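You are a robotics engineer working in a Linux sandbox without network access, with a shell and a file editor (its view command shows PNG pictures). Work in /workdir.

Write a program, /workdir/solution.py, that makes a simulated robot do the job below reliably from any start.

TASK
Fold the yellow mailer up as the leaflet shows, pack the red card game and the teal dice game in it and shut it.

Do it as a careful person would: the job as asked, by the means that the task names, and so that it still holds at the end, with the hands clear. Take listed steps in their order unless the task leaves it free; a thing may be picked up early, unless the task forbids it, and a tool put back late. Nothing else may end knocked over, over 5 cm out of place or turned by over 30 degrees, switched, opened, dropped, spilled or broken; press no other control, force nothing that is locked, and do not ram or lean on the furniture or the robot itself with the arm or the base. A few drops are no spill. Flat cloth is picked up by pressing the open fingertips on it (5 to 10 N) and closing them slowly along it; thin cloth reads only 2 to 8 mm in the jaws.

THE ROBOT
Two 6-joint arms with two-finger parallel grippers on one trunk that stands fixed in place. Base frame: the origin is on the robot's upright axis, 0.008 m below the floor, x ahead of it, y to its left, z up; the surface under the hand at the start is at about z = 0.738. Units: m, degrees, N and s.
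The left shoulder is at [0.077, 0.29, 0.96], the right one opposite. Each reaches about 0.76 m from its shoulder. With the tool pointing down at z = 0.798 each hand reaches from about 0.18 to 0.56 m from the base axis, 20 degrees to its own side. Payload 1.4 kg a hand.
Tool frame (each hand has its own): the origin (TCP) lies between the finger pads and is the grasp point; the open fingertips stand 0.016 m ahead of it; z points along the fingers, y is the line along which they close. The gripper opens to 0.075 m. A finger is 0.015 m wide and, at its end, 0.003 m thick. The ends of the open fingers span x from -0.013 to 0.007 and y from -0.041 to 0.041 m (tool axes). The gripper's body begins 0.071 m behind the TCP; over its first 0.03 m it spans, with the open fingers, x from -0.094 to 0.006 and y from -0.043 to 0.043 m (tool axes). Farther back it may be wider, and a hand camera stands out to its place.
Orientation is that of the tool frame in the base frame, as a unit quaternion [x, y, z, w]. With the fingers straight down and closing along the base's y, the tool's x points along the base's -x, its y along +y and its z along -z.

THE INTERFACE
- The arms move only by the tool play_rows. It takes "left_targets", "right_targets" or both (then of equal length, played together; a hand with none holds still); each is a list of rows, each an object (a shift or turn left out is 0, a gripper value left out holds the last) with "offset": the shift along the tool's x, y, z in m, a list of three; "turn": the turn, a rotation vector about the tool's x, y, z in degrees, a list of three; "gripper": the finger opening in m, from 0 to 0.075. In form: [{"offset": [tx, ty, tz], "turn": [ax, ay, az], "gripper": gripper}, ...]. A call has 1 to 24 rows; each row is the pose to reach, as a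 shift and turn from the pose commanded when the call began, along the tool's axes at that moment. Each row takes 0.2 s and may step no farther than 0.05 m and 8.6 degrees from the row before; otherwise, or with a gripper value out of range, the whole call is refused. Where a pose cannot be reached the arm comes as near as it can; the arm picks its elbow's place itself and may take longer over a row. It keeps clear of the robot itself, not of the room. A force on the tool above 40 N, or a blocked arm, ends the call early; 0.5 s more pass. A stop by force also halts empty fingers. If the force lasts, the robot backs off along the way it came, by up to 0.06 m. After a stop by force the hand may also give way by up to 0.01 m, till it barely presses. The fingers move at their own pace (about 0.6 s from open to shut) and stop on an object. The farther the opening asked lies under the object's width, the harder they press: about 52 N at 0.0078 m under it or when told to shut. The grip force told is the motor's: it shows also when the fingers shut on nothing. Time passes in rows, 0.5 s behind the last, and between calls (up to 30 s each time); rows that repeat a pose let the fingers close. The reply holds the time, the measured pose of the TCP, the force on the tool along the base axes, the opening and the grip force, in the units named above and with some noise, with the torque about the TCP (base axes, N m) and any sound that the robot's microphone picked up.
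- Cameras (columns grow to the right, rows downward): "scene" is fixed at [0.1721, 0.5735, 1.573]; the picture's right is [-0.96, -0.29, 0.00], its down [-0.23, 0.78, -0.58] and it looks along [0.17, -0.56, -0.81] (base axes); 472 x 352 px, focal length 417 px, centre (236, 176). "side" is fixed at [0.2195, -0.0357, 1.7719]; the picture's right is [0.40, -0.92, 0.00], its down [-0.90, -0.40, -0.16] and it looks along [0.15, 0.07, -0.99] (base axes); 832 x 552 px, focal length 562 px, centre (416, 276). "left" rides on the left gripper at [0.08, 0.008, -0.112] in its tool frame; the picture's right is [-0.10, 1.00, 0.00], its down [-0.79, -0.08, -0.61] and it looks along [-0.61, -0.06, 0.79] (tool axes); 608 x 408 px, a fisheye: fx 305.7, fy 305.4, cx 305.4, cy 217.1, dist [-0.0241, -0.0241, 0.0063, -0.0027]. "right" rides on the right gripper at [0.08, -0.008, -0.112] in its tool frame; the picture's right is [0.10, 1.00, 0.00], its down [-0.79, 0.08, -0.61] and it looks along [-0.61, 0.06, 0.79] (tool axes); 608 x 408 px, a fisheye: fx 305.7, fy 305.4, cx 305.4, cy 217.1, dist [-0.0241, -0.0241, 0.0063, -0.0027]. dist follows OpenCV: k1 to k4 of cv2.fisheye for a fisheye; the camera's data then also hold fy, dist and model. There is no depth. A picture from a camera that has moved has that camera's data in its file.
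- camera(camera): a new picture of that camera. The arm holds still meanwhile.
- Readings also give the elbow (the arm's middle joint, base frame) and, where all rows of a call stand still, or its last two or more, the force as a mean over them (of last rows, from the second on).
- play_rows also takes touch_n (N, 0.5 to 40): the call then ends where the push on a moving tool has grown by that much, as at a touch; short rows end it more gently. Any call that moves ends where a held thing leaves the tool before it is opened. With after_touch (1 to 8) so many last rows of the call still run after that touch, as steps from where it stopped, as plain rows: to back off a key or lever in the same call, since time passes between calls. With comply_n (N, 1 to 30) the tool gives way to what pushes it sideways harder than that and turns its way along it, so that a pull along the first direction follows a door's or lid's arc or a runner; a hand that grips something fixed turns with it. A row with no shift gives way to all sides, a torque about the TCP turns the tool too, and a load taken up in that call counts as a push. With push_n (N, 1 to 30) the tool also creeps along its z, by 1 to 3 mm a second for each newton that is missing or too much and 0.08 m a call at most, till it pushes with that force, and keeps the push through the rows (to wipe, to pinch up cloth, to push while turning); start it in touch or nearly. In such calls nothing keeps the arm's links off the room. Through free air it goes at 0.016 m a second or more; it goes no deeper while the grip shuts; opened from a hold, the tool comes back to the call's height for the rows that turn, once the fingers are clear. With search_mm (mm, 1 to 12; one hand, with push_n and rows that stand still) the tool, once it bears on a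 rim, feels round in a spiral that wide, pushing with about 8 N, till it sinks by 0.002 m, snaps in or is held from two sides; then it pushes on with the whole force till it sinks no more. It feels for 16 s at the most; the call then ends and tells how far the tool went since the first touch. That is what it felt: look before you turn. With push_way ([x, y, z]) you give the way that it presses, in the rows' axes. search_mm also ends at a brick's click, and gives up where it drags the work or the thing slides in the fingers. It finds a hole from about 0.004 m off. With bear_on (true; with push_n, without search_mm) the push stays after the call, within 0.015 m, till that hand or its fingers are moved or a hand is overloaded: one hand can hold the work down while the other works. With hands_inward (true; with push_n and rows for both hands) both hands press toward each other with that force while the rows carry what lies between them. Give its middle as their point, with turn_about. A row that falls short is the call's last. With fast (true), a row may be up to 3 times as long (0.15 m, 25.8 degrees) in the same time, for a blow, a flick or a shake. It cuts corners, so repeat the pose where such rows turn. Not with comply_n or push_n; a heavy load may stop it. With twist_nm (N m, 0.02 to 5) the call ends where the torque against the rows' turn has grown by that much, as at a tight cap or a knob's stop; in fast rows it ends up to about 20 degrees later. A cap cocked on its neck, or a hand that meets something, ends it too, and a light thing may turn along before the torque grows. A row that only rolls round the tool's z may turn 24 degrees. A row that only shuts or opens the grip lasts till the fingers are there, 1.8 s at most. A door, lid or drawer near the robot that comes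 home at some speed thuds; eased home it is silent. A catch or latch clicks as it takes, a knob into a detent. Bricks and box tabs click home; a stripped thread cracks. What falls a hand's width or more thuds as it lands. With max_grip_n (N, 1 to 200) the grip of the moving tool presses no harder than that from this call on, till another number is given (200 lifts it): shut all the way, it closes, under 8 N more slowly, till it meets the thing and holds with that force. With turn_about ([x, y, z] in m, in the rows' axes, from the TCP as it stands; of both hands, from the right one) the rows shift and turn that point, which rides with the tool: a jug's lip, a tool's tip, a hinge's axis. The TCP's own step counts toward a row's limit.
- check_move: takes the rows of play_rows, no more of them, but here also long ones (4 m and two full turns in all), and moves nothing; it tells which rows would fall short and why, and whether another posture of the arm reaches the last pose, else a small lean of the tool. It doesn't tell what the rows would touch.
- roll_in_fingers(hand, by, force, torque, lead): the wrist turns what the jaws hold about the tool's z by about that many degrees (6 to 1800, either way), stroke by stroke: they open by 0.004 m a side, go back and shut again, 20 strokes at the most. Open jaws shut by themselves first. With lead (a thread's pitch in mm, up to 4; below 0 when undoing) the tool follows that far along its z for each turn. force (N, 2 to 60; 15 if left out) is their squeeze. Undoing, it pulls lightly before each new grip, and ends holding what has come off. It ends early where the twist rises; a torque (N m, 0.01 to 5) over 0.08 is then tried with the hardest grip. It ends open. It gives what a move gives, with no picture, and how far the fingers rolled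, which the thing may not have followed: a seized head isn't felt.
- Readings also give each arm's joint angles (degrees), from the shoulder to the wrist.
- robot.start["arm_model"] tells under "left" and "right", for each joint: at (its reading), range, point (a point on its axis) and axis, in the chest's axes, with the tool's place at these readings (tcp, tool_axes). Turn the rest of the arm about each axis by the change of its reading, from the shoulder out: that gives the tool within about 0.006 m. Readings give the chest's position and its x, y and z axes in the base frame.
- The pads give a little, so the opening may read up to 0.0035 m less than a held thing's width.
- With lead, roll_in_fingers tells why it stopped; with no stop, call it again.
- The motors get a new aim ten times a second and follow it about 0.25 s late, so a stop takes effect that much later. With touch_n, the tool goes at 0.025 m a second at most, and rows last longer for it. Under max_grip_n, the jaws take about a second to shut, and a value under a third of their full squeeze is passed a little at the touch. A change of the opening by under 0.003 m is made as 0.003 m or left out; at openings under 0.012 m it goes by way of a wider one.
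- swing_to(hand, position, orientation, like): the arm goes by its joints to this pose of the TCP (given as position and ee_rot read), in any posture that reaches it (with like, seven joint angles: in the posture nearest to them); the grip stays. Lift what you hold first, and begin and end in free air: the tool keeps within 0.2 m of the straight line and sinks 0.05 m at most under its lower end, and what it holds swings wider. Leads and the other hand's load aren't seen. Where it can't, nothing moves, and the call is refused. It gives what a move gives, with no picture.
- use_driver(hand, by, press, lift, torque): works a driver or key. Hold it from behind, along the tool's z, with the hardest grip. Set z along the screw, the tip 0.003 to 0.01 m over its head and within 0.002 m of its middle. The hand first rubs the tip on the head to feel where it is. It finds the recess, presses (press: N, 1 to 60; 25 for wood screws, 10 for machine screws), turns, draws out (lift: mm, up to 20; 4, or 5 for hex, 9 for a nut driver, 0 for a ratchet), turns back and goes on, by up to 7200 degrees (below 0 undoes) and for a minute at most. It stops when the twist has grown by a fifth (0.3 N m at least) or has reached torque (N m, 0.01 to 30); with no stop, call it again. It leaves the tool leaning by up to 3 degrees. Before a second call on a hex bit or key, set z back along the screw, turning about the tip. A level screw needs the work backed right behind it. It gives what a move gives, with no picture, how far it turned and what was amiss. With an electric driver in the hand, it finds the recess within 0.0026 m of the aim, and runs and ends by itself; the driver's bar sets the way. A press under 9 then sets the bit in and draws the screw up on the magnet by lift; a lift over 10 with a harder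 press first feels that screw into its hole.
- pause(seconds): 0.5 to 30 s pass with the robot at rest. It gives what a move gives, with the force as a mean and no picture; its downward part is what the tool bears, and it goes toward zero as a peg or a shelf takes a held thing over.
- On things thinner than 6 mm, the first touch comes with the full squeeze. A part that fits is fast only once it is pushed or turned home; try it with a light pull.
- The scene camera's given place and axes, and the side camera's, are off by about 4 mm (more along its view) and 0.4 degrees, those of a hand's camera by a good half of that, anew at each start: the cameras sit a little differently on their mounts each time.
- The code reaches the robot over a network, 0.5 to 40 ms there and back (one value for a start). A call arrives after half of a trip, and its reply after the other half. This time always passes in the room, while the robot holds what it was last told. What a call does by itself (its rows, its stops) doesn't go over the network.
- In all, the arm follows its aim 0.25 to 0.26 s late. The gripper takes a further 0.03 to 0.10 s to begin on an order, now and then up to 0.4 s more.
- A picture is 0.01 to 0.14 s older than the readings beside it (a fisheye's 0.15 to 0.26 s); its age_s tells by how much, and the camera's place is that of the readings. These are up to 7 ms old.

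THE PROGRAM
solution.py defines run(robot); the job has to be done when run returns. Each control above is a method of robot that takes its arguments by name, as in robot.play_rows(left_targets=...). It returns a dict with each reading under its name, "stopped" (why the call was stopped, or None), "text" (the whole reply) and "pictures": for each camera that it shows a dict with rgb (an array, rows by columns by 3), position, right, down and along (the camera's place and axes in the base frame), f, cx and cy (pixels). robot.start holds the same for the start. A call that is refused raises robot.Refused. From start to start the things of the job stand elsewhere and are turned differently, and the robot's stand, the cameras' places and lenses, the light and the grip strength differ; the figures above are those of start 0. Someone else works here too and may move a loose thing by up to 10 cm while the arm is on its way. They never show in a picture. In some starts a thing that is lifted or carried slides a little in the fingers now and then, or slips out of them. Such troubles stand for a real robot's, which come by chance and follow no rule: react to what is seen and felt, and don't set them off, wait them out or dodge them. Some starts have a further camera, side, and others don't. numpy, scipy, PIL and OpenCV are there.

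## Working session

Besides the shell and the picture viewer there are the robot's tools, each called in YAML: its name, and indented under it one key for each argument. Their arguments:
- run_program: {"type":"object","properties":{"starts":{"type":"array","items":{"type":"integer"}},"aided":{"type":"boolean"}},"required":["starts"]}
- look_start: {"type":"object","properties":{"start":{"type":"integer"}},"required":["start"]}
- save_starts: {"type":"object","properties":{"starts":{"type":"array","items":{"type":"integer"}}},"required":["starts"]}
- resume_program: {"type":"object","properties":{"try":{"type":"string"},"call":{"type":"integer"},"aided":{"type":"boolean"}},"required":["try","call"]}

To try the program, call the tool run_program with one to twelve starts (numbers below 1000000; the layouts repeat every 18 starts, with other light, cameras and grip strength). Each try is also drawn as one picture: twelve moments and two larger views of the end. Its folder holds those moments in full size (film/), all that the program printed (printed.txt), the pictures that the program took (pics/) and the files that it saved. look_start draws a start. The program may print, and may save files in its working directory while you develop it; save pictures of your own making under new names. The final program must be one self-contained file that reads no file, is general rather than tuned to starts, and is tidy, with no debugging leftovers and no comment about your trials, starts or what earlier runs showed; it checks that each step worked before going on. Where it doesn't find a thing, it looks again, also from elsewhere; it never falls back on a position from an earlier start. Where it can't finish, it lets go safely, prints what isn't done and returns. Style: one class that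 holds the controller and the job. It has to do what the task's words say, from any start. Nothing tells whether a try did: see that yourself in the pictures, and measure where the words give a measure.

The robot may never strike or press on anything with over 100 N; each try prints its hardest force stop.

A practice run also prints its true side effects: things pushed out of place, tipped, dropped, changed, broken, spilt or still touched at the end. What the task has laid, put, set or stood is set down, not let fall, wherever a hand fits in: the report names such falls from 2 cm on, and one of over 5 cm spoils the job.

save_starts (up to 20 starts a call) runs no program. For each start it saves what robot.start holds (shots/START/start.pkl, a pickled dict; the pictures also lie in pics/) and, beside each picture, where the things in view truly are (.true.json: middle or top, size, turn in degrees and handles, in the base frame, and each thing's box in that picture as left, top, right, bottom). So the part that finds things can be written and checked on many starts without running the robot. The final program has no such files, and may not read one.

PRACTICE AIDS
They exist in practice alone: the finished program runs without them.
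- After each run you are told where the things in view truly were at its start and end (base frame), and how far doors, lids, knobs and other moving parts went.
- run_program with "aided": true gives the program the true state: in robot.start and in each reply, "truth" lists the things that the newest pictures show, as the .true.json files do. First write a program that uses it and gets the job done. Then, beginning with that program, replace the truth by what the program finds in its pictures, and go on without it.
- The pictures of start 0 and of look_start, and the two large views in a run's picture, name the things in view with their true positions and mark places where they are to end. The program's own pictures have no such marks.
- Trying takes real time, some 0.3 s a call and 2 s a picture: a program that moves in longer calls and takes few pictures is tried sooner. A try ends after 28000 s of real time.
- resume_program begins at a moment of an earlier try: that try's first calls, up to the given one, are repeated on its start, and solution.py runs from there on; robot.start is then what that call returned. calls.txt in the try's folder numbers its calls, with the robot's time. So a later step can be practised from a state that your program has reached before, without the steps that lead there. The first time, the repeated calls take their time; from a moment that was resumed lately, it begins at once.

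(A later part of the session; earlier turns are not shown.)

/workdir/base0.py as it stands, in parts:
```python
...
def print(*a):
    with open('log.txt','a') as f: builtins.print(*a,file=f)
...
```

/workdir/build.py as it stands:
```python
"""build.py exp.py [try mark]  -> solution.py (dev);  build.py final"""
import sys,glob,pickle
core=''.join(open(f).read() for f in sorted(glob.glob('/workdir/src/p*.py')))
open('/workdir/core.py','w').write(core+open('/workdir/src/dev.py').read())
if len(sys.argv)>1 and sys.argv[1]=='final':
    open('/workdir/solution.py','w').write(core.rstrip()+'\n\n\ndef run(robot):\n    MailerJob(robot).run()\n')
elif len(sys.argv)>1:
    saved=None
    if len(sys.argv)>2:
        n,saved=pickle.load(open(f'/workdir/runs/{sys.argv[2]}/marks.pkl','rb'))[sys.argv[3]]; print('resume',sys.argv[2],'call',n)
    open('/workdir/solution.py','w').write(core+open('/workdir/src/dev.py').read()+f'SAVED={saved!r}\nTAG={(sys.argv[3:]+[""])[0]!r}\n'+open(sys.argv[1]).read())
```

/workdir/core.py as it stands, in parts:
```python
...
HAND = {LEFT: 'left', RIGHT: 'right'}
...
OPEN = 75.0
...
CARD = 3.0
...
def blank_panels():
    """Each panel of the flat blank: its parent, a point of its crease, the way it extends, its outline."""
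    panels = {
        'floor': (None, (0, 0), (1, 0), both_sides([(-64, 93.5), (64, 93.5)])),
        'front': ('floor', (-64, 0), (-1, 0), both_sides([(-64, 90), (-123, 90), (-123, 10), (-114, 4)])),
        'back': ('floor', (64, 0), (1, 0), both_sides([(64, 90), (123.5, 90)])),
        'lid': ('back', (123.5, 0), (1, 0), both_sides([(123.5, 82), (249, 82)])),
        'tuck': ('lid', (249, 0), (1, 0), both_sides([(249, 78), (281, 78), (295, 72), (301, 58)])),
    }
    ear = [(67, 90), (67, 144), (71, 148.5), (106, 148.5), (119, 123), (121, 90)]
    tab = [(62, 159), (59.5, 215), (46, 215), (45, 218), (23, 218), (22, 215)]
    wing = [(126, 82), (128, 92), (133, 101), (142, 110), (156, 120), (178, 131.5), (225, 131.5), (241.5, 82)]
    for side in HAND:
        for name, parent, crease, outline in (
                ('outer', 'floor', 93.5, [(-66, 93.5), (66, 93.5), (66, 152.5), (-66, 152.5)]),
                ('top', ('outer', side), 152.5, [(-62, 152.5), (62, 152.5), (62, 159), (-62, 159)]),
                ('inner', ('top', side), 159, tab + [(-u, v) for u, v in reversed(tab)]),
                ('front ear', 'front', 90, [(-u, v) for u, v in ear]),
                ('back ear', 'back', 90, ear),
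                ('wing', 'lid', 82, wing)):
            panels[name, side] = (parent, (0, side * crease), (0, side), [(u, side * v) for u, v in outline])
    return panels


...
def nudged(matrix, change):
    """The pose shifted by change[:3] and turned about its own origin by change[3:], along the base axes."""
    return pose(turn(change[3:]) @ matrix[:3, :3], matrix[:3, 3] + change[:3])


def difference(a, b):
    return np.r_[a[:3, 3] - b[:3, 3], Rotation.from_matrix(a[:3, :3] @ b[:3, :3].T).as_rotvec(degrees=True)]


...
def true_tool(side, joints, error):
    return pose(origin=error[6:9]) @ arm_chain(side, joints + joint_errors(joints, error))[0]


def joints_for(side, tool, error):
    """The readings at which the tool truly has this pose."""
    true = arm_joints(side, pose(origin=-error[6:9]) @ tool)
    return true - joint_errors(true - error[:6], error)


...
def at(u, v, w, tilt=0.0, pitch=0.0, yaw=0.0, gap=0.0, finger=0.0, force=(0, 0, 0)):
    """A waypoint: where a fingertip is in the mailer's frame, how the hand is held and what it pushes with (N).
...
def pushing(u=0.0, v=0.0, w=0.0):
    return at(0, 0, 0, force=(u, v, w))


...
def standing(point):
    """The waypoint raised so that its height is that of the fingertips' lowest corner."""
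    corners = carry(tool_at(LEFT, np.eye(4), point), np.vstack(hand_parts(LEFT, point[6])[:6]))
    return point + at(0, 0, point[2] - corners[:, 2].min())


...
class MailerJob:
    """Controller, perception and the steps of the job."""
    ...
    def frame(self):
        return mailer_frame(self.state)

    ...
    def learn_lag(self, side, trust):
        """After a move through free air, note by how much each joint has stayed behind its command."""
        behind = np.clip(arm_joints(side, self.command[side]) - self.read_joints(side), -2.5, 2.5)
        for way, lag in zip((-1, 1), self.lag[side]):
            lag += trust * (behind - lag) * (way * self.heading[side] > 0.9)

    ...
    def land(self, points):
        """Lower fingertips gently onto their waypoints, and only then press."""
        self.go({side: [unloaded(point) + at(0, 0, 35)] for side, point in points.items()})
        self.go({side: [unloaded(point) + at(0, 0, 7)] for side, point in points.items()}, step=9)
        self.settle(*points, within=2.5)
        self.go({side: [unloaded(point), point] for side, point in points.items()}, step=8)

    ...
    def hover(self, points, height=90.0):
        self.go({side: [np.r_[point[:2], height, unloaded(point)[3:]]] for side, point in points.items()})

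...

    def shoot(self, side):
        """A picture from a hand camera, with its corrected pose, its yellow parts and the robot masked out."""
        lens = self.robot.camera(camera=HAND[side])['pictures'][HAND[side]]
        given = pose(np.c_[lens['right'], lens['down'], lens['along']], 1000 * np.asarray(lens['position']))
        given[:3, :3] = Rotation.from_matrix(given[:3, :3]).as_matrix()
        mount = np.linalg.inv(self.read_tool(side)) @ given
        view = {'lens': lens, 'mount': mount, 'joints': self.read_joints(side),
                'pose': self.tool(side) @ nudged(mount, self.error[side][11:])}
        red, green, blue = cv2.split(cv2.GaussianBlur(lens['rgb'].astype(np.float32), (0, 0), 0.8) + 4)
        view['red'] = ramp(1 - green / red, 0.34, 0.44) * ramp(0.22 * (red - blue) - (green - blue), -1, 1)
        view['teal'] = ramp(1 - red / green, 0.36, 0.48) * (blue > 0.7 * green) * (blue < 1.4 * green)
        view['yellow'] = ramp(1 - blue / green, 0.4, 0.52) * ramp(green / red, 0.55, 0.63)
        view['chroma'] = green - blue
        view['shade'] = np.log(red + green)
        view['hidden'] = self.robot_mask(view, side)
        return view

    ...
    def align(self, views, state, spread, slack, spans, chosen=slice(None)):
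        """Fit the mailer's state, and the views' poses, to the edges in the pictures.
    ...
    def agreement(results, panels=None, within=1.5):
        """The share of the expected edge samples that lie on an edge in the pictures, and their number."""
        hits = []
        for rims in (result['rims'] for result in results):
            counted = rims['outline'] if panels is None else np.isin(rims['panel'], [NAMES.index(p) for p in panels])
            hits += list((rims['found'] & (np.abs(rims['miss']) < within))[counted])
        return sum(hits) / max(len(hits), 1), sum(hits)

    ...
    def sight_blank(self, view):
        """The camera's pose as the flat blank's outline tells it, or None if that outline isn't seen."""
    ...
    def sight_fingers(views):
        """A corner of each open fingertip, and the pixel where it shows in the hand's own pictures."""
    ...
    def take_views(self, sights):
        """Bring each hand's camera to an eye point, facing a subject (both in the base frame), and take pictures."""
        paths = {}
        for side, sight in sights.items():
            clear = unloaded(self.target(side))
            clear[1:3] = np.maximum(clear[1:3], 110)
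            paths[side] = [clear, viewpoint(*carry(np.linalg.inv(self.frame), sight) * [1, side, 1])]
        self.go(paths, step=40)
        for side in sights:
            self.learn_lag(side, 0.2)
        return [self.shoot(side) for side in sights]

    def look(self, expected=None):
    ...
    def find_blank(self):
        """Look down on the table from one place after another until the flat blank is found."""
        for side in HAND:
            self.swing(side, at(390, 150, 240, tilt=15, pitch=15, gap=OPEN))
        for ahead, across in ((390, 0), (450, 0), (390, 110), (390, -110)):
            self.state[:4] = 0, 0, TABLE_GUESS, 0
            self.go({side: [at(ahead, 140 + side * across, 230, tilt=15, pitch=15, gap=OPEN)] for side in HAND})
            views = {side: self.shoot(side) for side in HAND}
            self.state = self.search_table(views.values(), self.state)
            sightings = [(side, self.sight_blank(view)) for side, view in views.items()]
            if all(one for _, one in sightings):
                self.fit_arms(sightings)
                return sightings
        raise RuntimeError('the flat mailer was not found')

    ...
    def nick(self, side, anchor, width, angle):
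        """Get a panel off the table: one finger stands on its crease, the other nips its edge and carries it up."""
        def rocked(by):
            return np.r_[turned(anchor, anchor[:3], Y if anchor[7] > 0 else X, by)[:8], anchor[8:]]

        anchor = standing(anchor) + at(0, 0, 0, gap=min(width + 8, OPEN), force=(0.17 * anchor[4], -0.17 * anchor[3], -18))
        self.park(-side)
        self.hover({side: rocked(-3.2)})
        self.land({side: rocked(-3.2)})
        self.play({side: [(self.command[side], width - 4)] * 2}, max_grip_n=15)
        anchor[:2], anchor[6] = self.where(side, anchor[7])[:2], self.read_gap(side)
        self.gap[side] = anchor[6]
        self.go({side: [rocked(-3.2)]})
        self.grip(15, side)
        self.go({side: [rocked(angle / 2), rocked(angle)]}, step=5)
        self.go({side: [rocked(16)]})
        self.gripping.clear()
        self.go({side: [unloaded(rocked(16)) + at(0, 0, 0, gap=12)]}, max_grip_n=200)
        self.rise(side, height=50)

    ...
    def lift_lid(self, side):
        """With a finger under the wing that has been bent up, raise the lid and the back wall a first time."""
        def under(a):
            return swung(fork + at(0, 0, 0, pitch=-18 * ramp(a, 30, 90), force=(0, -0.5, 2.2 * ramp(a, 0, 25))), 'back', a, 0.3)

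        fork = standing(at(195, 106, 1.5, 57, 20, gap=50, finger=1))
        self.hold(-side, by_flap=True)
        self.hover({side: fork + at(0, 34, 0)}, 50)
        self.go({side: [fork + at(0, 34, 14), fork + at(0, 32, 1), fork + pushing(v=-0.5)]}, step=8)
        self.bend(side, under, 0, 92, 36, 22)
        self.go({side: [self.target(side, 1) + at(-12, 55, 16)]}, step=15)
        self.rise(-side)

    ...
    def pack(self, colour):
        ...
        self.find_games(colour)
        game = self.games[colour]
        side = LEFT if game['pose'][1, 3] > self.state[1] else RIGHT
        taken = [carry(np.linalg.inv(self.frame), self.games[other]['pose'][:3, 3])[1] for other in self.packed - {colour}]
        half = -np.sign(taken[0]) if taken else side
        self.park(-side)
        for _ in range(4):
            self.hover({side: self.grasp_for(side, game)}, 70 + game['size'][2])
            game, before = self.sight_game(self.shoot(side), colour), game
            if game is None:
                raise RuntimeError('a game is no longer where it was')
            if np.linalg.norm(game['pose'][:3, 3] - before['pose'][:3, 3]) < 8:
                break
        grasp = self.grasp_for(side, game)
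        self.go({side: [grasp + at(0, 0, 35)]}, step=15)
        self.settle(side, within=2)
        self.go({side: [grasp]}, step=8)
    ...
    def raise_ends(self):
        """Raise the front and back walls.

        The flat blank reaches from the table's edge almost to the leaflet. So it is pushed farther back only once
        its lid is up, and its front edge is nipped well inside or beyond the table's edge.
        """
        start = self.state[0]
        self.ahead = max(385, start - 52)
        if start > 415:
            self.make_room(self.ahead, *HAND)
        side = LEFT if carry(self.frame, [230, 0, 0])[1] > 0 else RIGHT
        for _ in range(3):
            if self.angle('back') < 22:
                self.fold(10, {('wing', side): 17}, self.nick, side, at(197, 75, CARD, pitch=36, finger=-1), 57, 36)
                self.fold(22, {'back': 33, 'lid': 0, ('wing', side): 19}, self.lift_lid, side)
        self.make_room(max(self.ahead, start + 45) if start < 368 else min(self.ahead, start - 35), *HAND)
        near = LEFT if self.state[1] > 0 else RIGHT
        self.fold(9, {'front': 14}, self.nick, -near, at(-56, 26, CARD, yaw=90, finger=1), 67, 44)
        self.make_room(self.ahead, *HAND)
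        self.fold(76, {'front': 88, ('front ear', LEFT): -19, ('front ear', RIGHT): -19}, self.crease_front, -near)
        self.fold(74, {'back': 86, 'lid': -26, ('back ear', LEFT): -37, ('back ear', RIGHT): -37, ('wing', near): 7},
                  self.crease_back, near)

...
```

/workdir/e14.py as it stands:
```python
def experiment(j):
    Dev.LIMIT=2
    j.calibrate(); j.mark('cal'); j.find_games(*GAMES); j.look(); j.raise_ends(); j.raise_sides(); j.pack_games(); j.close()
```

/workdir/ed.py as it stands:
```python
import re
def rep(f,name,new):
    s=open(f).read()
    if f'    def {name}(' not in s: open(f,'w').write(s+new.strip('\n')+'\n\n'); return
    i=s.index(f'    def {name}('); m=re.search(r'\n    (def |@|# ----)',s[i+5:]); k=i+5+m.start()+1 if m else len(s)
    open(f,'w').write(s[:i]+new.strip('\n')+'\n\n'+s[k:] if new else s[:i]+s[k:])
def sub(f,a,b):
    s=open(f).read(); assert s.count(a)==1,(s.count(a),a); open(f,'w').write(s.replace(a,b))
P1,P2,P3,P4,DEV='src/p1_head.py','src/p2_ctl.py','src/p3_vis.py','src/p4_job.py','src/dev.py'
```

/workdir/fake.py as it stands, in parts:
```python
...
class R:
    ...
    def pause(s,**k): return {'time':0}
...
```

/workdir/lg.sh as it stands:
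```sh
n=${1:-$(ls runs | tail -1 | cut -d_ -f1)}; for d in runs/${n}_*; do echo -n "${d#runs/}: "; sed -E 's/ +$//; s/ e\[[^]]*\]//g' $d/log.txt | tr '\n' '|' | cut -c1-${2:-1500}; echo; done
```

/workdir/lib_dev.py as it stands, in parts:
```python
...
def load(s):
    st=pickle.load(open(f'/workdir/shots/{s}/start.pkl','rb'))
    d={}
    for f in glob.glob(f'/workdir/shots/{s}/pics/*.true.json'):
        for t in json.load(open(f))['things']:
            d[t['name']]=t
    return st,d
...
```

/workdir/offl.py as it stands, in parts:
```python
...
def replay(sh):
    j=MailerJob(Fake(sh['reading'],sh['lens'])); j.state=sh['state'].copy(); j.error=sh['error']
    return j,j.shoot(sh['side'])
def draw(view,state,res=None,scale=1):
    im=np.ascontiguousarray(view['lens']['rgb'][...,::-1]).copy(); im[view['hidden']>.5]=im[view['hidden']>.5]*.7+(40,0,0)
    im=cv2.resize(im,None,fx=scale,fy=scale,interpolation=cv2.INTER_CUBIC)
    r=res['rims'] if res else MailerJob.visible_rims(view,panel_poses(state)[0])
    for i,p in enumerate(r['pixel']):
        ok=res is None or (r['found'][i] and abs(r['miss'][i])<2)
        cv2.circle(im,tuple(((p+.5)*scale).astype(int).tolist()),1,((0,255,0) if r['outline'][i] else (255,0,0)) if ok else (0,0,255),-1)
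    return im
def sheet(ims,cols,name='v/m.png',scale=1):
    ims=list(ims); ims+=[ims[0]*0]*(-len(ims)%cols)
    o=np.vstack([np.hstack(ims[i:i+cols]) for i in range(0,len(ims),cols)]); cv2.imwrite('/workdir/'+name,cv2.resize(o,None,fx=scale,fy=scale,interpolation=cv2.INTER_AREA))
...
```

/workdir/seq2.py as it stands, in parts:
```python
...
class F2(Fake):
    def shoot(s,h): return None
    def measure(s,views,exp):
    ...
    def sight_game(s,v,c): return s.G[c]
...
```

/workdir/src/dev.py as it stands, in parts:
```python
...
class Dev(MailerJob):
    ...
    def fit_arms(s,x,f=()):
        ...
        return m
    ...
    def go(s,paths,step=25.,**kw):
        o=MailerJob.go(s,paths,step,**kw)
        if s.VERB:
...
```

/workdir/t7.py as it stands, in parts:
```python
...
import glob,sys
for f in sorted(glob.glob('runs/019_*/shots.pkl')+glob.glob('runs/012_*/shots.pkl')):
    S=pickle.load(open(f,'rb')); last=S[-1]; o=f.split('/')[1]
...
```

```bash
cd /workdir && python - <<'P'
from ed import *
rep(P4,'hold','''
    def hold(self, side, point=at(25, 20, CARD, 38, 20, 90)):
        """Pin the mailer to the table, by the middle of its floor unless another place is given."""
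        self.pin = standing(point) + pushing(w=-20)
        self.hover({side: self.pin})
        self.land({side: self.pin})
''')
sub(P4,"""        fork = standing(at(195, 106, 1.5, 57, 20, gap=50, finger=1))
        self.hold(-side, by_flap=True)
        self.hover({side: fork + at(0, 34, 0)}, 50)
        self.go({side: [fork + at(0, 34, 14), fork + at(0, 32, 1), fork + pushing(v=-0.5)]}, step=8)
""","""        fork = standing(at(195, 103, 1.5, 57, 20, gap=50, finger=1))
        self.hold(-side, at(-5, 25, CARD, 42, 20, 90))
        self.hover({side: fork + at(0, 37, 0)}, 50)
        self.go({side: [fork + at(0, 37, 14), fork + at(0, 35, 1), fork + pushing(v=-1)]}, step=8)
""")
sub(P4,"0.0\n        self.hold(-side, by_flap=True)","0.0\n        self.hold(-side, at(20, 186, CARD, 38, 0, 90, OPEN))")
sub(P4,"self.hold(-side, by_flap=True)","self.hold(-side, at(25, 30, CARD, 42, 20, 90))")
sub(P4,"force=(0.17 * anchor[4], -0.17 * anchor[3], -18)","force=(3 * (anchor[4] > 0), 0, -18)")
sub(P4,"finger=-1), 57, 36)","finger=-1), 57, 42)")
P
python build.py; cat > t9.py <<'P'
from offl import *
import sys
S=pickle.load(open(f'runs/{sys.argv[1]}/shots.pkl','rb'))[:14]; ims=[]; sg=[]; V={1:[],-1:[]}
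for k,sh in enumerate(S):
    if k<2: sh['state']=S[2]['state']; sh['error']=S[2]['error']
    j,v=replay(sh); sg.append((sh['side'],j.sight_blank(v)))
    _,res=j.align([v],j.state,np.zeros(20),np.r_[25,25,25,5,5,5],(45,45,35,25,18,12,8,5,3,3)); print('%.2f %d'%j.agreement(res),end=' | '); ims.append(draw(v,j.state,res[0]))
    if k>1: V[sh['side']].append(v)
print(j.fit_arms([s for s in sg if s[1]],[(h,t) for h in HAND for t in j.sight_fingers(V[h])]),j.state[:4],j.error)
sheet(ims[2:],4,scale=.7)
P
python t9.py 060_start0; (python seq2.py 10 12 > /tmp/a &  python seq2.py 14 17 > /tmp/b; wait); cat /tmp/a /tmp/b | sed -E 's/; [LR]be card[LR]w |; [LR]fe cardfront -1|; ([LR]w|tuck) cardlid -1//g'
```

```text
0.99 164 | 0.98 159 | 0.98 123 | 0.96 117 | 0.97 145 | 0.93 144 | 0.96 164 | 0.94 136 | 0.94 210 | 0.96 213 | 0.90 155 | 0.94 153 | 0.96 159 | 0.94 153 | [1.3 1.1 1.9 0.5 4.3 0.9 5.3 1.  1.6 0.7 0.7 0.8 4.1 1.3] [281.8  -5.2 738.9   0.5] {1: array([ 0.7, -0.6, -1.1, -1.2,  1.8, -2.7, -2.8, -0.1, -1. ,  0.2,  7.9, -2.4,  0.8,  3.9, -0. ,  0.5, -0. ]), -1: array([-0.1, -0.1, -0.2, -0.7,  1.7, -0.7,  2.8,  0.1,  1. ,  1.4,  7.8,  2.7, -3.4, -3.1,  0.1, -0.1,  0.1])}
10 [248. -92.] back mC -40; slide [385. -15.  -1.] 
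12 [ 468. -151.] slide [416. -75.  -6.] ; slide [416.   0.   0.] ; slide cardlid -1
14 [279.   1.] back mC -10; slide [385.   0.   0.] 
17 [ 345. -143.] slide [390. -95.  -8.] ; slide [385.   0.   0.] ; slide cardarm-Lw -1
```

View /workdir/v/m.png

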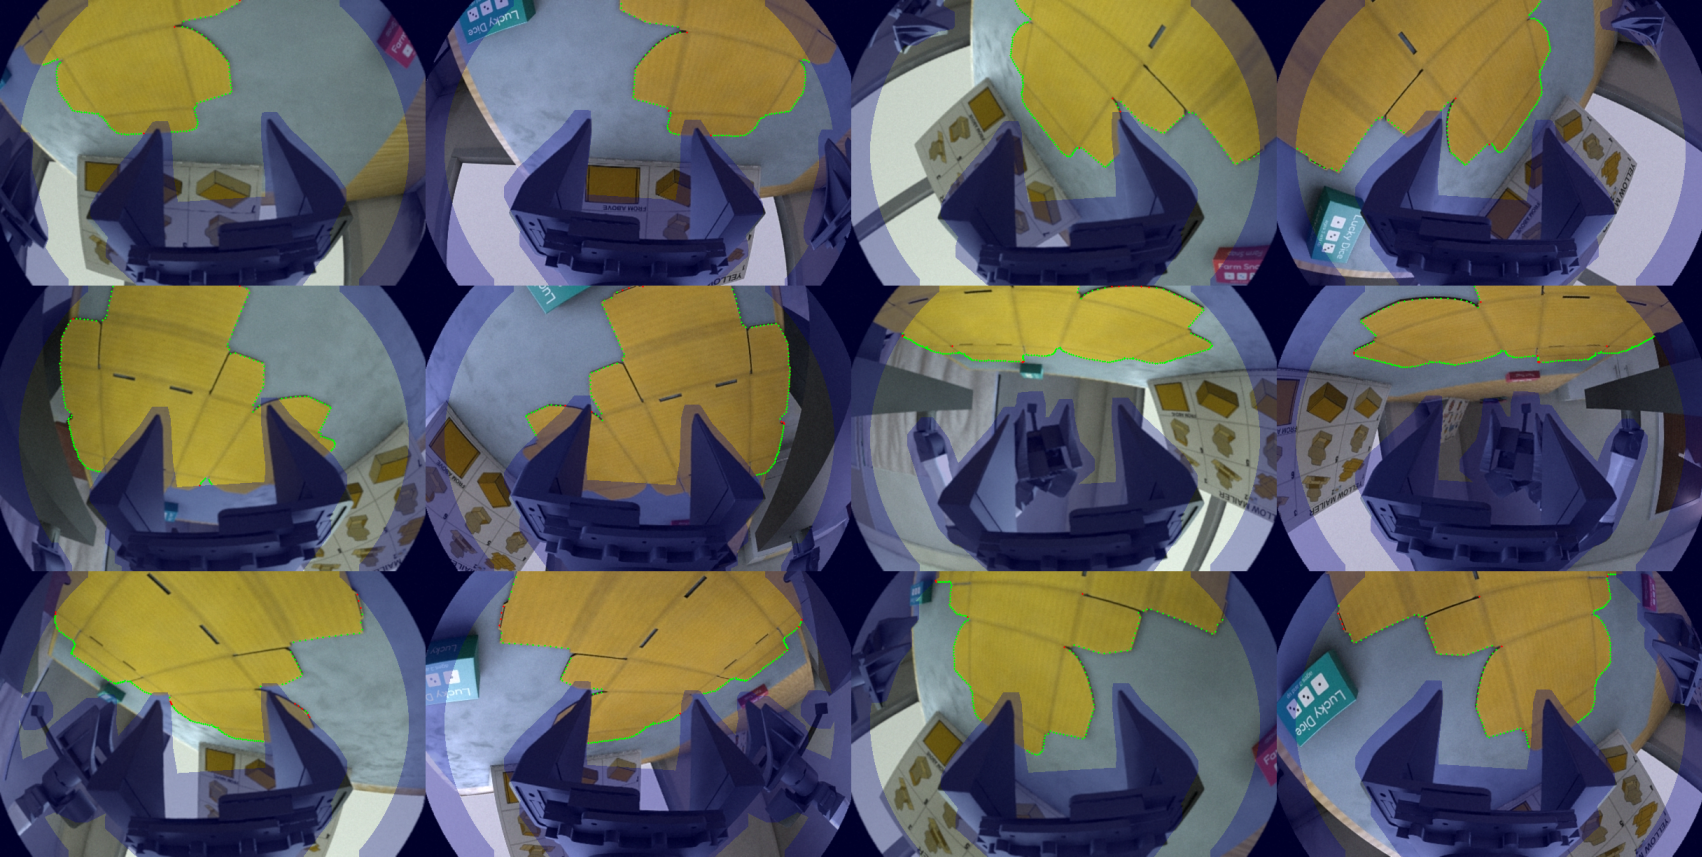

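```bash
cd /workdir && grep -h "fit" runs/019_*/log.txt | cut -c1-120 | awk 'NR%2==0'; cat >> t9.py <<'P'
for h,one in sg:
    if h<0 and len(sys.argv)<3: continue
    e=j.error[h]; cam=true_tool(h,one['joints'],e)@nudged(one['mount'],e[11:]); seen=j.frame@one['seen']
    T=seen@np.linalg.inv(nudged(one['mount'],e[11:]))
    print(h,np.round(one['joints']).astype(int),difference(seen,cam),joints_for(h,T,e)-one['joints'],one['mount'][:3,3])
print([{k:v for k,v in s['lens'].items() if k in('f','fy','cx','cy','dist')} for s in S[:2]])
P
python t9.py 060_start0 | tail -n +2
```

```text
fit [0.8 0.7 0.8 0.4 2.3 1.4 2.6 1.2 2.  0.7 1.3 0.5 1.2 1.1] [279.5  -2.9 737.4   1. ] 1
fit [1.8 0.3 1.3 0.5 1.3 1.1 2.3 1.1 2.2 0.7 1.8 0.7 1.4 0.8] [339.8  38.1 738.    3.5] 4
fit [1.3 0.6 1.1 0.8 2.3 0.6 2.1 1.  1.2 0.6 0.8 0.7 1.3 1.1] [349.3 -52.4 727.8   6.2] 4
fit [1.  0.9 1.3 0.9 1.  1.2 1.7 1.3 1.4 0.9 1.3 1.  2.5 0.9] [316.   59.1 728.9  -4.3] 4
fit [0.7 0.6 0.5 0.9 1.2 0.5 1.3 0.6 0.6 0.5 0.6 0.4 1.1 1.1] [280.4 -26.1 733.2  10.6] 3
fit [0.8 0.5 0.5 0.5 1.  1.9 1.3 2.1 0.9 0.9 0.9 1.3 1.  1.5] [325.9  25.5 738.6 -10.6] 3
1 [19 11 95 55 82 22] [ 2.5 -0.   0.4  0.2  0.3  0.5] [-0.2  0.6 -0.8  0.5  0.2  0.2] [  79.4    6.7 -112.7]
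1 [ 23  26 101  35  92  26] [-1.3  0.1  4.4 -0.1  0.3 -0.2] [ 0.  -0.4 -0.3  1.  -0.3 -0. ] [  79.3    7.1 -113. ]
1 [ 11  15 145 -17  55  61] [ 0.4 -3.2  2.8  2.  -0.6 -0.8] [ 1.1 -1.2 -1.2  2.9  1.8 -1.3] [  79.     7.2 -112.7]
1 [ 32  16 118  38  82 -30] [ 1.2  0.2 -1.4 -0.7  0.9  2.2] [-1.   0.9 -1.   0.3 -0.8  1.4] [  79.     7.  -112.8]
1 [  9  22 123  13  31 -47] [-1.5 -0.6 -0.1  0.4  0.5  0.2] [0.3 0.  0.  0.1 0.5 0.5] [  79.     7.  -113.2]
1 [ 21   9 142   2  63   4] [ 0.9  1.3 -0.8 -0.1 -0.2 -0.2] [-0.3  0.1  0.  -0.1 -0.3 -0.5] [  78.9    6.8 -112.7]
1 [ 8 38 96 44 59 32] [-5.1 -0.3 -5.5 -0.6 -1.7 -1.3] [ 0.5 -0.9  2.2 -2.7 -0.4 -0.9] [  78.8    6.8 -112.6]
[{'f': 305.7, 'cx': 305.4, 'cy': 217.1, 'fy': 305.4, 'dist': array([-0., -0.,  0., -0.])}, {'f': 305.7, 'cx': 305.4, 'cy': 217.1, 'fy': 305.4, 'dist': array([-0., -0.,  0., -0.])}]
```

```bash
cd /workdir && sed -n 1,14p runs/060_start0/calls.txt | tr '\n' ';'; sed -i 's/\[:14\]; ims/[int(__import__("os").environ.get("K",0)):][:14]; ims/' t9.py; K=14 python t9.py 060_start0 | tail -n +2 | head -7;  python t9.py 019_start0 | tail -n +2 | head -7; python - <<'P'
import pickle
for r in('060_start0','060_start3','060_start12'): print([s['lens'].get('age_s') for s in pickle.load(open(f'/workdir/runs/{r}/shots.pkl','rb'))[:14]])
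P
```

```text
1 [18 11 95 57 79 25] [ 3.6 -1.4 -0.7  0.5 -0.1  0.3] [ 0.1  0.8 -0.9  0.2  0.6  0.2] [  79.1    6.8 -112.7]
1 [ 23  25 101  36  91  26] [-2.   0.5  5.3 -0.3  0.6  0.3] [-0.1 -0.6 -0.3  1.3 -0.4  0.3] [  78.9    7.2 -112.7]
1 [ 10  13 145 -15  54  60] [ 0.8 -2.2 -0.1  0.7 -0.  -0.1] [ 0.5 -0.1 -0.4  0.6  0.8 -0.1] [  79.1    6.7 -112.9]
1 [ 32  16 118  39  82 -30] [-0.2  0.1 -0.8 -0.2  0.5  1.7] [-0.6  0.5 -0.5  0.1 -0.2  1.2] [  79.1    6.6 -112.9]
1 [  9  21 123  15  31 -48] [-1.2 -0.5 -0.7 -0.2  0.3  0.2] [-0.   0.   0.2 -0.5 -0.1  0.6] [  79.     6.7 -112.7]
1 [ 20   8 142   3  62   4] [ 4.9  2.6 -2.5 -0.3 -0.4 -1.4] [-0.5  1.  -0.7  0.  -1.1 -1.8] [  79.2    6.8 -113.1]
1 [ 8 38 96 44 58 31] [-4.6  0.3 -3.1 -0.3 -1.3 -1.2] [ 0.4 -0.8  1.7 -1.7 -0.1 -1. ] [  79.     6.7 -112.6]
1 [19 11 95 55 82 22] [0.  1.4 0.7 0.1 0.  0.1] [-0.2 -0.1 -0.   0.2  0.  -0.1] [  79.4    6.7 -112.7]
1 [ 23  26 101  36  92  26] [ 0.2  0.3  0.7 -0.  -0.2 -0.3] [ 0.  -0.2  0.  -0.1 -0.  -0.3] [  79.3    6.7 -113.1]
1 [ 11  14 145 -17  55  61] [-1.1 -1.2  0.1  0.9 -0.4 -0.7] [ 0.6 -0.5 -0.3  1.   0.7 -0.8] [  79.     7.1 -112.8]
1 [ 32  16 118  39  82 -30] [ 1.3 -0.3 -1.1 -0.5  0.5  0.9] [-0.5  0.6 -0.6  0.2 -0.6  0.5] [  79.     6.6 -112.8]
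1 [  9  22 123  13  32 -47] [-3.4  0.1  0.9  0.6  0.5  0.4] [ 0.3 -0.4  0.5 -0.   0.7  0.7] [  79.2    7.1 -113.1]
1 [ 21   9 142   2  63   4] [ 2.1  1.2 -1.4 -0.2 -0.5 -0.5] [-0.3  0.3 -0.  -0.4 -0.3 -0.7] [  79.     6.6 -112.8]
1 [ 8 38 96 44 58 32] [-0.9 -0.3 -2.1 -0.5 -0.5 -0.1] [ 0.1 -0.2  0.7 -1.1 -0.4 -0. ] [  78.7    6.9 -112.6]
[0.244, 0.172, 0.24, 0.164, 0.249, 0.173, 0.257, 0.182, 0.234, 0.178, 0.25, 0.185, 0.256, 0.167]
[0.201, 0.238, 0.199, 0.233, 0.208, 0.218, 0.186, 0.24, 0.205, 0.225, 0.19, 0.22, 0.185, 0.239]
[0.247, 0.246, 0.253, 0.225, 0.229, 0.234, 0.25, 0.245, 0.24, 0.231, 0.226, 0.251, 0.232, 0.247]
```

```bash
cd /workdir && python - <<'P'
from ed import *
sub(P3,"    def shoot(self, side):",'''    def snap(self, *sides):
        """Pictures from these hands, once the arms have rested for longer than a picture is old."""
        self.reading = self.robot.pause(seconds=0.5)
        for side in sides:
            self.learn_lag(side, 0.25)
        return [self.shoot(side) for side in sides]

    def shoot(self, side):''')
sub(P3,"""        for side in sights:
            self.learn_lag(side, 0.2)
        return [self.shoot(side) for side in sights]
""","        return self.snap(*sights)\n")
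sub(P4,"views = {side: self.shoot(side) for side in HAND}","views = dict(zip(HAND, self.snap(*HAND)))")
sub(P4,"""                for side in HAND:
                    self.learn_lag(side, 0.3)
                    views[side].append(self.shoot(side))
                    sightings.append((side, self.sight_blank(views[side][-1])))
""","""                for side, view in zip(HAND, self.snap(*HAND)):
                    views[side].append(view)
                    sightings.append((side, self.sight_blank(view)))
""")
sub(P4,"self.sight_game(self.shoot(side), colour)","self.sight_game(*self.snap(side), colour)")
sub(P4,"at(-5, 25, CARD, 42, 20, 90)","at(16, 30, CARD, 42, np.interp(self.state[0], (260, 360), (6, 20)), 90)")
P
sed -i 's/    def shoot(s,h): return None/    def snap(s,*h): return [None]*len(h)/' seq2.py; python build.py e14.py
cat > t.py <<'P'
from offl import *
import glob
for f in sorted(glob.glob('runs/019_*/shots.pkl')+glob.glob('runs/060_*/shots.pkl')):
    S=pickle.load(open(f,'rb'))[2:14]; o=f.split('/')[1]
    for h in HAND:
        V=[replay(s)[1] for s in S if s['side']==h]
        a={c[1]:p for _,c,p in MailerJob.sight_fingers(V)}; b={c[1]:p for _,c,p in MailerJob.sight_fingers([dict(v,chroma=v['chroma']+np.exp(v['shade'])/4) for v in V])}
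        o+=f' {len(a)},{len(b)} '+''.join(str(b[k]-a[k]) for k in a if k in b)
    print(o)
P
python t.py; (python seq2.py 10  > /tmp/a &  python seq2.py 14 > /tmp/b; wait); cat /tmp/a /tmp/b | sed -E 's/; [LR]be card[LR]w |; [LR]fe cardfront -1|; ([LR]w|tuck) cardlid -1//g'
```

```text
019_start0 1,1 [-0.2 -0.5] 0,1 
019_start11 2,2 [ 0.2 -0.2][-0.2  0. ] 2,2 [ 0.2 -0.2][0.  0.2]
019_start13 2,2 [0.5 1.5][ 0.  -0.2] 2,2 [0.5 0.2][-0.2  0. ]
019_start4 2,2 [0.5 0. ][-0.2  0. ] 2,2 [0.5 0. ][-0.2  0.5]
019_start7 2,2 [0. 0.][-0.5 -0.2] 1,1 [ 0.2 -0.2]
019_start8 2,2 [0.5 0. ][-0.2 -0.2] 1,2 [0.2 0. ]
060_start0 1,1 [-0.2 -0.8] 1,1 [0.5 1. ]
060_start12 2,2 [0.2 0. ][-0.2  0.2] 2,2 [0.2 0.2][ 0.  -0.2]
060_start3 2,2 [0.2 0. ][-0.2  0. ] 2,2 [0.  0.2][-0.2  0.2]
10 [248. -92.] back mC -2; slide [385. -15.  -1.] 
14 [279.   1.] slide [385.   0.   0.] 
```

run_program:
  starts: [3,0]
  aided: true

```text
start 3: the program ran to its end; ended at 585 s after 394 calls; force stops 0; side effects: none; picture: runs/061_start3/film.png
truly, at the start (base frame, m): yellow mailer middle [0.369, -0.066, 0.733], turned -104.0 degrees; red card game middle [0.392, 0.307, 0.743], turned 127.0 degrees; yellow mailer inside top [0.372, -0.067, 0.735], turned -104.0 degrees; teal dice game middle [0.482, -0.372, 0.744], turned -94.0 degrees; yellow mailer left front ear middle [0.307, 0.071, 0.733], turned to -0.0 degrees (shut 90.0, open 0.0); yellow mailer right outer wall middle [0.339, -0.186, 0.733], turned to 0.0 degrees (shut 90.0, open 0.0); yellow mailer right wall top middle [0.332, -0.218, 0.733], turned to 0.0 degrees (shut 90.0, open 0.0); yellow mailer left outer wall middle [0.398, 0.053, 0.733], turned to 0.0 degrees (shut 90.0, open 0.0); yellow mailer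 right back ear middle [0.43, -0.203, 0.733], turned to 0.0 degrees (shut 90.0, open 0.0); yellow mailer left wall top middle [0.405, 0.085, 0.733], turned to 0.0 degrees (shut 90.0, open 0.0); yellow mailer right inner wall middle [0.324, -0.249, 0.733], turned to 0.0 degrees (shut 90.0, open 0.0); yellow mailer left inner wall middle [0.413, 0.117, 0.733], turned to 0.0 degrees (shut 90.0, open 0.0); yellow mailer right front ear middle [0.251, -0.159, 0.733], turned to -0.0 degrees (shut 90.0, open 0.0); yellow mailer front wall middle [0.278, -0.044, 0.733], turned to 0.0 degrees (shut 90.0, open 0.0); yellow mailer back wall middle [0.46, -0.088, 0.733], turned to -0.0 degrees (shut 90.0, open 0.0); yellow mailer left back ear middle [0.486, 0.027, 0.733], turned to 0.0 degrees (shut 90.0, open 0.0)
truly, at the end (base frame, m): yellow mailer middle [0.376, 0.004, 0.733], turned -92.0 degrees; red card game middle [0.392, 0.307, 0.743], turned 127.0 degrees; yellow mailer inside top [0.38, 0.004, 0.735], turned -92.0 degrees; teal dice game middle [0.482, -0.372, 0.744], turned -94.0 degrees; yellow mailer right lid wing middle [0.471, -0.103, 0.848], turned to 8.3 degrees (shut 90.0, open 0.0); yellow mailer left lid wing middle [0.482, 0.104, 0.847], turned to 0.0 degrees (shut 90.0, open 0.0); yellow mailer left inner wall middle [0.381, 0.107, 0.797], turned to 64.8 degrees (shut 90.0, open 0.0); yellow mailer left wall top middle [0.382, 0.134, 0.783], turned to 42.5 degrees (shut 90.0, open 0.0); yellow mailer left outer wall middle [0.381, 0.116, 0.757], turned to 51.5 degrees (shut 90.0, open 0.0); yellow mailer left front ear middle [0.34, 0.098, 0.766], turned to 86.3 degrees (shut 90.0, open 0.0); yellow mailer left back ear middle [0.418, 0.094, 0.763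], turned to 86.4 degrees (shut 90.0, open 0.0); yellow mailer right back ear middle [0.455, -0.112, 0.76], turned to -37.3 degrees (shut 90.0, open 0.0); yellow mailer tuck flap middle [0.523, -0.002, 0.921], turned to 0.1 degrees (shut 90.0, open 0.0); yellow mailer lid middle [0.477, 0.0, 0.845], turned to -27.6 degrees (shut 90.0, open 0.0); yellow mailer right inner wall middle [0.368, -0.183, 0.74], turned to 14.3 degrees (shut 90.0, open 0.0); yellow mailer right front ear middle [0.3, -0.111, 0.761], turned to -5.8 degrees (shut 90.0, open 0.0)
truly, parts that move: yellow mailer left front ear turns from 90 (shut) to 0 (open) degrees: -0 at the start, -20.2 to 167.3 on the way, 86.3 at the end; yellow mailer right outer wall turns from 90 (shut) to 0 (open) degrees: 0 at the start, -0.1 to 0.5 on the way, 0.1 at the end; yellow mailer right wall top turns from 90 (shut) to 0 (open) degrees: 0 at the start, -1.2 to 0.5 on the way, -1.1 at the end; yellow mailer left outer wall turns from 90 (shut) to 0 (open) degrees: 0 at the start, -1.8 to 90.5 on the way, 51.5 at the end; yellow mailer right back ear turns from 90 (shut) to 0 (open) degrees: 0 at the start, -74 to 0.1 on the way, -37.3 at the end; yellow mailer left wall top turns from 90 (shut) to 0 (open) degrees: 0 at the start, -0.2 to 76.7 on the way, 42.5 at the end; yellow mailer right inner wall turns from 90 (shut) to 0 (open) degrees: 0 at the start, -0.2 to 46.2 on the way, 14.3 at the end; yellow mailer left inner wall turns from 90 (shut) to 0 (open) degrees: 0 at the start, 0 to 111.7 on the way, 64.8 at the end

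start 0: the program ran to its end; ended at 578 s after 404 calls; force stops 0; side effects: none; picture: runs/061_start0/film.png
truly, at the start (base frame, m): yellow mailer middle [0.271, -0.002, 0.74], turned -89.0 degrees; red card game middle [0.365, 0.346, 0.749], turned 164.0 degrees; yellow mailer inside top [0.275, -0.002, 0.741], turned -89.0 degrees; teal dice game middle [0.354, -0.275, 0.75], turned -86.0 degrees; yellow mailer right outer wall middle [0.273, -0.125, 0.74], turned to 0.0 degrees (shut 90.0, open 0.0); yellow mailer left outer wall middle [0.268, 0.121, 0.74], turned to 0.0 degrees (shut 90.0, open 0.0); yellow mailer left wall top middle [0.268, 0.153, 0.74], turned to 0.0 degrees (shut 90.0, open 0.0); yellow mailer left back ear middle [0.361, 0.118, 0.74], turned to 0.0 degrees (shut 90.0, open 0.0); yellow mailer left inner wall middle [0.267, 0.186, 0.74], turned to 0.0 degrees (shut 90.0, open 0.0); yellow mailer right wall top middle [0.274, -0.158, 0.74], turned to 0.0 degrees (shut 90.0, open 0.0); yellow mailer right front ear middle [0.181, -0.123, 0.74], turned to -0.0 degrees (shut 90.0, open 0.0); yellow mailer right inner wall middle [0.274, -0.191, 0.74], turned to 0.0 degrees (shut 90.0, open 0.0); yellow mailer right back ear middle [0.365, -0.119, 0.74], turned to 0.0 degrees (shut 90.0, open 0.0); yellow mailer front wall middle [0.177, -0.004, 0.74], turned to 0.0 degrees (shut 90.0, open 0.0); yellow mailer left front ear middle [0.176, 0.114, 0.74], turned to -0.0 degrees (shut 90.0, open 0.0); yellow mailer back wall middle [0.364, -0.001, 0.74], turned to -0.0 degrees (shut 90.0, open 0.0)
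truly, at the end (base frame, m): yellow mailer middle [0.393, 0.018, 0.74], turned -90.0 degrees; red card game middle [0.365, 0.346, 0.749], turned 164.0 degrees; yellow mailer inside top [0.397, 0.018, 0.741], turned -90.0 degrees; teal dice game middle [0.354, -0.279, 0.75], turned -88.0 degrees; yellow mailer left lid wing middle [0.495, 0.121, 0.855], turned to 9.6 degrees (shut 90.0, open 0.0); yellow mailer right inner wall middle [0.392, -0.097, 0.816], turned to 57.3 degrees (shut 90.0, open 0.0); yellow mailer right lid wing middle [0.497, -0.087, 0.853], turned to 0.0 degrees (shut 90.0, open 0.0); yellow mailer right wall top middle [0.392, -0.114, 0.789], turned to 18.2 degrees (shut 90.0, open 0.0); yellow mailer right outer wall middle [0.392, -0.094, 0.763], turned to 51.2 degrees (shut 90.0, open 0.0); yellow mailer right back ear middle [0.431, -0.075, 0.771], turned to 84.8 degrees (shut 90.0, open 0.0); yellow mailer left back ear middle [0.475, 0.132, 0.766], turned to -30.0 degrees (shut 90.0, open 0.0); yellow mailer left front ear middle [0.322, 0.137, 0.767], turned to -0.9 degrees (shut 90.0, open 0.0); yellow mailer right front ear middle [0.348, -0.073, 0.775], turned to 87.4 degrees (shut 90.0, open 0.0); yellow mailer lid middle [0.497, 0.017, 0.852], turned to -24.9 degrees (shut 90.0, open 0.0); yellow mailer left inner wall middle [0.394, 0.205, 0.747], turned to 15.1 degrees (shut 90.0, open 0.0); yellow mailer tuck flap middle [0.543, 0.017, 0.927], turned to 0.1 degrees (shut 90.0, open 0.0)
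truly, parts that move: yellow mailer right outer wall turns from 90 (shut) to 0 (open) degrees: 0 at the start, -0.3 to 92 on the way, 51.2 at the end; yellow mailer left outer wall turns from 90 (shut) to 0 (open) degrees: 0 at the start, 0 to 1.5 on the way, 0.2 at the end; yellow mailer left wall top turns from 90 (shut) to 0 (open) degrees: 0 at the start, -1.6 to 0.3 on the way, -1.2 at the end; yellow mailer left back ear turns from 90 (shut) to 0 (open) degrees: 0 at the start, -53.3 to 0.1 on the way, -30 at the end; yellow mailer left inner wall turns from 90 (shut) to 0 (open) degrees: 0 at the start, -0.3 to 47.1 on the way, 15.1 at the end; yellow mailer right wall top turns from 90 (shut) to 0 (open) degrees: 0 at the start, -4.6 to 42.1 on the way, 18.2 at the end; yellow mailer right front ear turns from 90 (shut) to 0 (open) degrees: -0 at the start, -13.6 to 169.8 on the way, 87.4 at the end; yellow mailer right inner wall turns from 90 (shut) to 0 (open) degrees: 0 at the start, 0 to 103.7 on the way, 57.3 at the end
```

```bash
cd /workdir && ./lg.sh
```

```text
061_start0: fit 1.2 14 [277.6 -2.4 736.7 0.8] 2|38 at[277 -2 1]d[0 1 0]|54 Lw=13|78 back=36|91 at[371 20 -5]d[-14 0 -7]|104 at[381 22 -3]d[-4 2 -5]|120 front=8 at[390 6 -1]d[9 -16 2]|136 front=13 at[411 -22 -5]d[21 -27 -4]|149 at[396 12 0]d[11 -8 -2]|162 at[392 15 1]d[7 -5 -1]|190 front=82/74! Lfe=-0 Rfe=-1|223 back=83 front=83/74!|239 Li=14 front=82/74!|255 Ri=13 front=83/74!|300 Rbe=84 front=83/74!|333 Rfe=87 front=74 ag0.93x4|  FAIL Ro90 352 a side wall would not roll over ['roll_wall']|368 Ro=-3 Rt=3 Ri=14 ag0.92x4|  FAIL Ro90 388 a side wall would not roll over ['roll_wall']|404 Ro=51 Rt=48/18! Ri=25/57! ag0.87x4|EXC SystemError('halt Ro90') ['experiment:1459', 'raise_sides:1336', 'fold:1303',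 'insist:1426', 'insist:1291', 'act:1420']|END t 578.0 calls 404 lid=-25 Li=15 Lfe=-1 Lbe=-30 Lw=10 Ro=51 Rt=18 Ri=57 Rfe=87 Rbe=85 M[393 18 740] 0|

061_start3: fit 1.3 14 [367.2 -67.9 732.3 -14.1] 4|38 at[368 -67 -14]d[1 1 0]|54 Rw=13|78 back=37|91 at[346 -12 -3]d[13 -12 -3]|107 front=14|120 at[371 -4 -3]d[-14 -4 -3]|150 front=83 Lfe=3/-6! Rfe=-5|183 back=87 Lfe=3/-6!|199 Li=24 Lfe=4/-6! at[373 3 -3]d[-1 5 0]|215 Ri=14 Li=24/19! Lfe=4/-6!|254 Lbe=88 Lfe=4/-6!|286 Lfe=1 ag0.91x4|314 Lfe=84|clicks 0|362 Lo=52 Lt=51/42! Li=57/66! ag0.91x4|  FAIL Lo90 378 a side wall would not roll over ['roll_wall']|394 Lo=52 Lt=53/42! Li=54/65! ag0.89x4|EXC SystemError('halt Lo90') ['experiment:1459', 'raise_sides:1336', 'fold:1303', 'insist:1426', 'insist:1291', 'act:1420']|END t 585.4 calls 394 lid=-28 Lo=52 Lt=43 Li=65 Lfe=86 Lbe=86 Ri=14 Rfe=-6 Rbe=-37 Rw=8 M[376 4 733] -2|
```

```bash
cd /workdir && python tr.py 061_start0 82 87; python tr.py 061_start0 124 132 1 -1; python tr.py 061_start0 167 186 0 -1
```

```text
room78 [279.1   0.8 736.7   0.8]
82 l 36 67 10 35 4 85 e 1 1 3 F 0 0 -8 g0 M=273 0 740 1 0
82 r 36 66 8 35 4 85 e 1 0 1 F 0 0 -8 g0
83 l 127 85 9 36 2 82 e -14 0 3 F 3 1 -8 g0 back=34 Rw=0 M=352 17 740 -4 0
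83 r 119 55 8 35 -1 81 e -25 6 1 F 3 -1 -8 g0
84 l 134 86 9 35 3 82 e -7 1 3 F 3 0 -8 g0 M=358 18 740 -4 0
84 r 125 54 8 35 0 82 e -18 6 2 F 3 -1 -8 g0
85 l 140 87 10 35 4 83 e -1 2 3 F 3 0 -8 g0 M=362 19 740 -4 0
85 r 129 52 8 35 1 83 e -14 4 1 F 3 -1 -8 g0
86 l 140 85 9 35 4 84 e -1 0 3 F 2 -3 -8 g0 M=364 19 740 -5 0
86 r 131 53 8 35 1 83 e -12 5 2 F 3 -1 -8 g0
87 l 142 87 46 35 4 83 e 0 2 -1 F 0 0 0 g0 lid=-1
87 r 141 44 47 36 3 85 e -2 -4 0 F 0 0 0 g0
front14' [390.    5.6 736.7  -1.3]
124 r -56 24 11 0 3 90 e 0 -2 1 F 0 0 0 g75 M=384 6 740 -1 0
125 r -57 22 7 1 2 91 e 0 -3 4 F 0 0 -18 g74
126 r -61 23 7 1 3 91 e 0 -3 4 F 0 0 -18 g64 M=380 6 740 -1 0
127 r -61 23 7 0 3 91 e 0 0 4 F 0 0 -18 g64
128 r -62 23 7 0 3 91 e 0 0 4 F 0 0 -18 g63
129 r -77 -14 13 -12 -17 13 e -28 3 29 F 0 0 -18 g21 front=7 M=391 0 748 -8 7
130 r -74 -24 8 11 -13 90 e 18 -47 -3 F 0 0 -18 g0
131 r -61 6 9 3 -16 90 e 1 -17 6 F 0 0 0 g75 M=404 -22 740 -5 0 teal=354 -279 750 -87 0
132 r -67 20 50 0 -17 90 e -5 -2 -4 F 0 0 0 g75 front=14
front88 [391.7  15.3 736.7   0.8]
167 r -141 27 88 45 12 90 e -1 1 -2 F 0 0 0 g0 M=385 15 740 1 0
168 r -125 25 10 45 12 90 e 1 -1 0 F 0 0 0 g0
169 r -119 26 21 45 12 90 e 3 0 1 F 3 0 1 g0 front=24
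170 r -114 26 30 45 12 90 e 1 0 0 F 5 0 0 g0 front=35
171 r -110 27 36 45 11 90 e -3 1 -2 F 5 0 0 g0 front=42 Rt=0
172 r -106 26 40 45 11 89 e -5 0 -2 F 5 0 0 g0 front=47
173 r -93 19 50 47 12 91 e 4 -7 5 F 5 0 1 g0 front=62
174 r -77 21 55 46 13 91 e 6 -5 5 F 4 0 0 g0 front=79
175 r -66 24 53 46 11 90 e 0 -2 1 F 3 0 -1 g0 front=89
176 r -63 24 50 45 10 89 e -7 -2 -2 F 3 0 -2 g0 front=93
177 r -57 24 49 45 11 89 e -4 -2 -2 F 4 0 -2 g0 front=101
178 r -51 24 48 45 11 89 e -5 -2 -2 F 4 0 -3 g0 front=109
179 r -46 24 46 45 11 89 e -5 -2 -2 F 4 0 -3 g0 front=116
180 r -44 23 44 45 10 89 e -8 -3 -1 F 4 0 -4 g0 front=120
181 r -40 24 41 46 10 89 e -7 -2 -1 F 5 0 -6 g0 front=125
182 r -34 27 35 45 11 89 e -4 1 -5 F 6 0 -8 g0 front=138 Rfe=-5 Lfe=-5
183 r -32 27 33 45 11 89 e -5 1 -3 F 6 0 -10 g0 front=142 Rfe=-14 Lfe=-14
184 r -82 27 48 45 12 90 e -1 1 -3 F 0 0 0 g0 front=130 Rfe=-1 Lfe=-1
185 r -91 24 90 45 12 90 e 0 -2 0 F 0 0 0 g0
```

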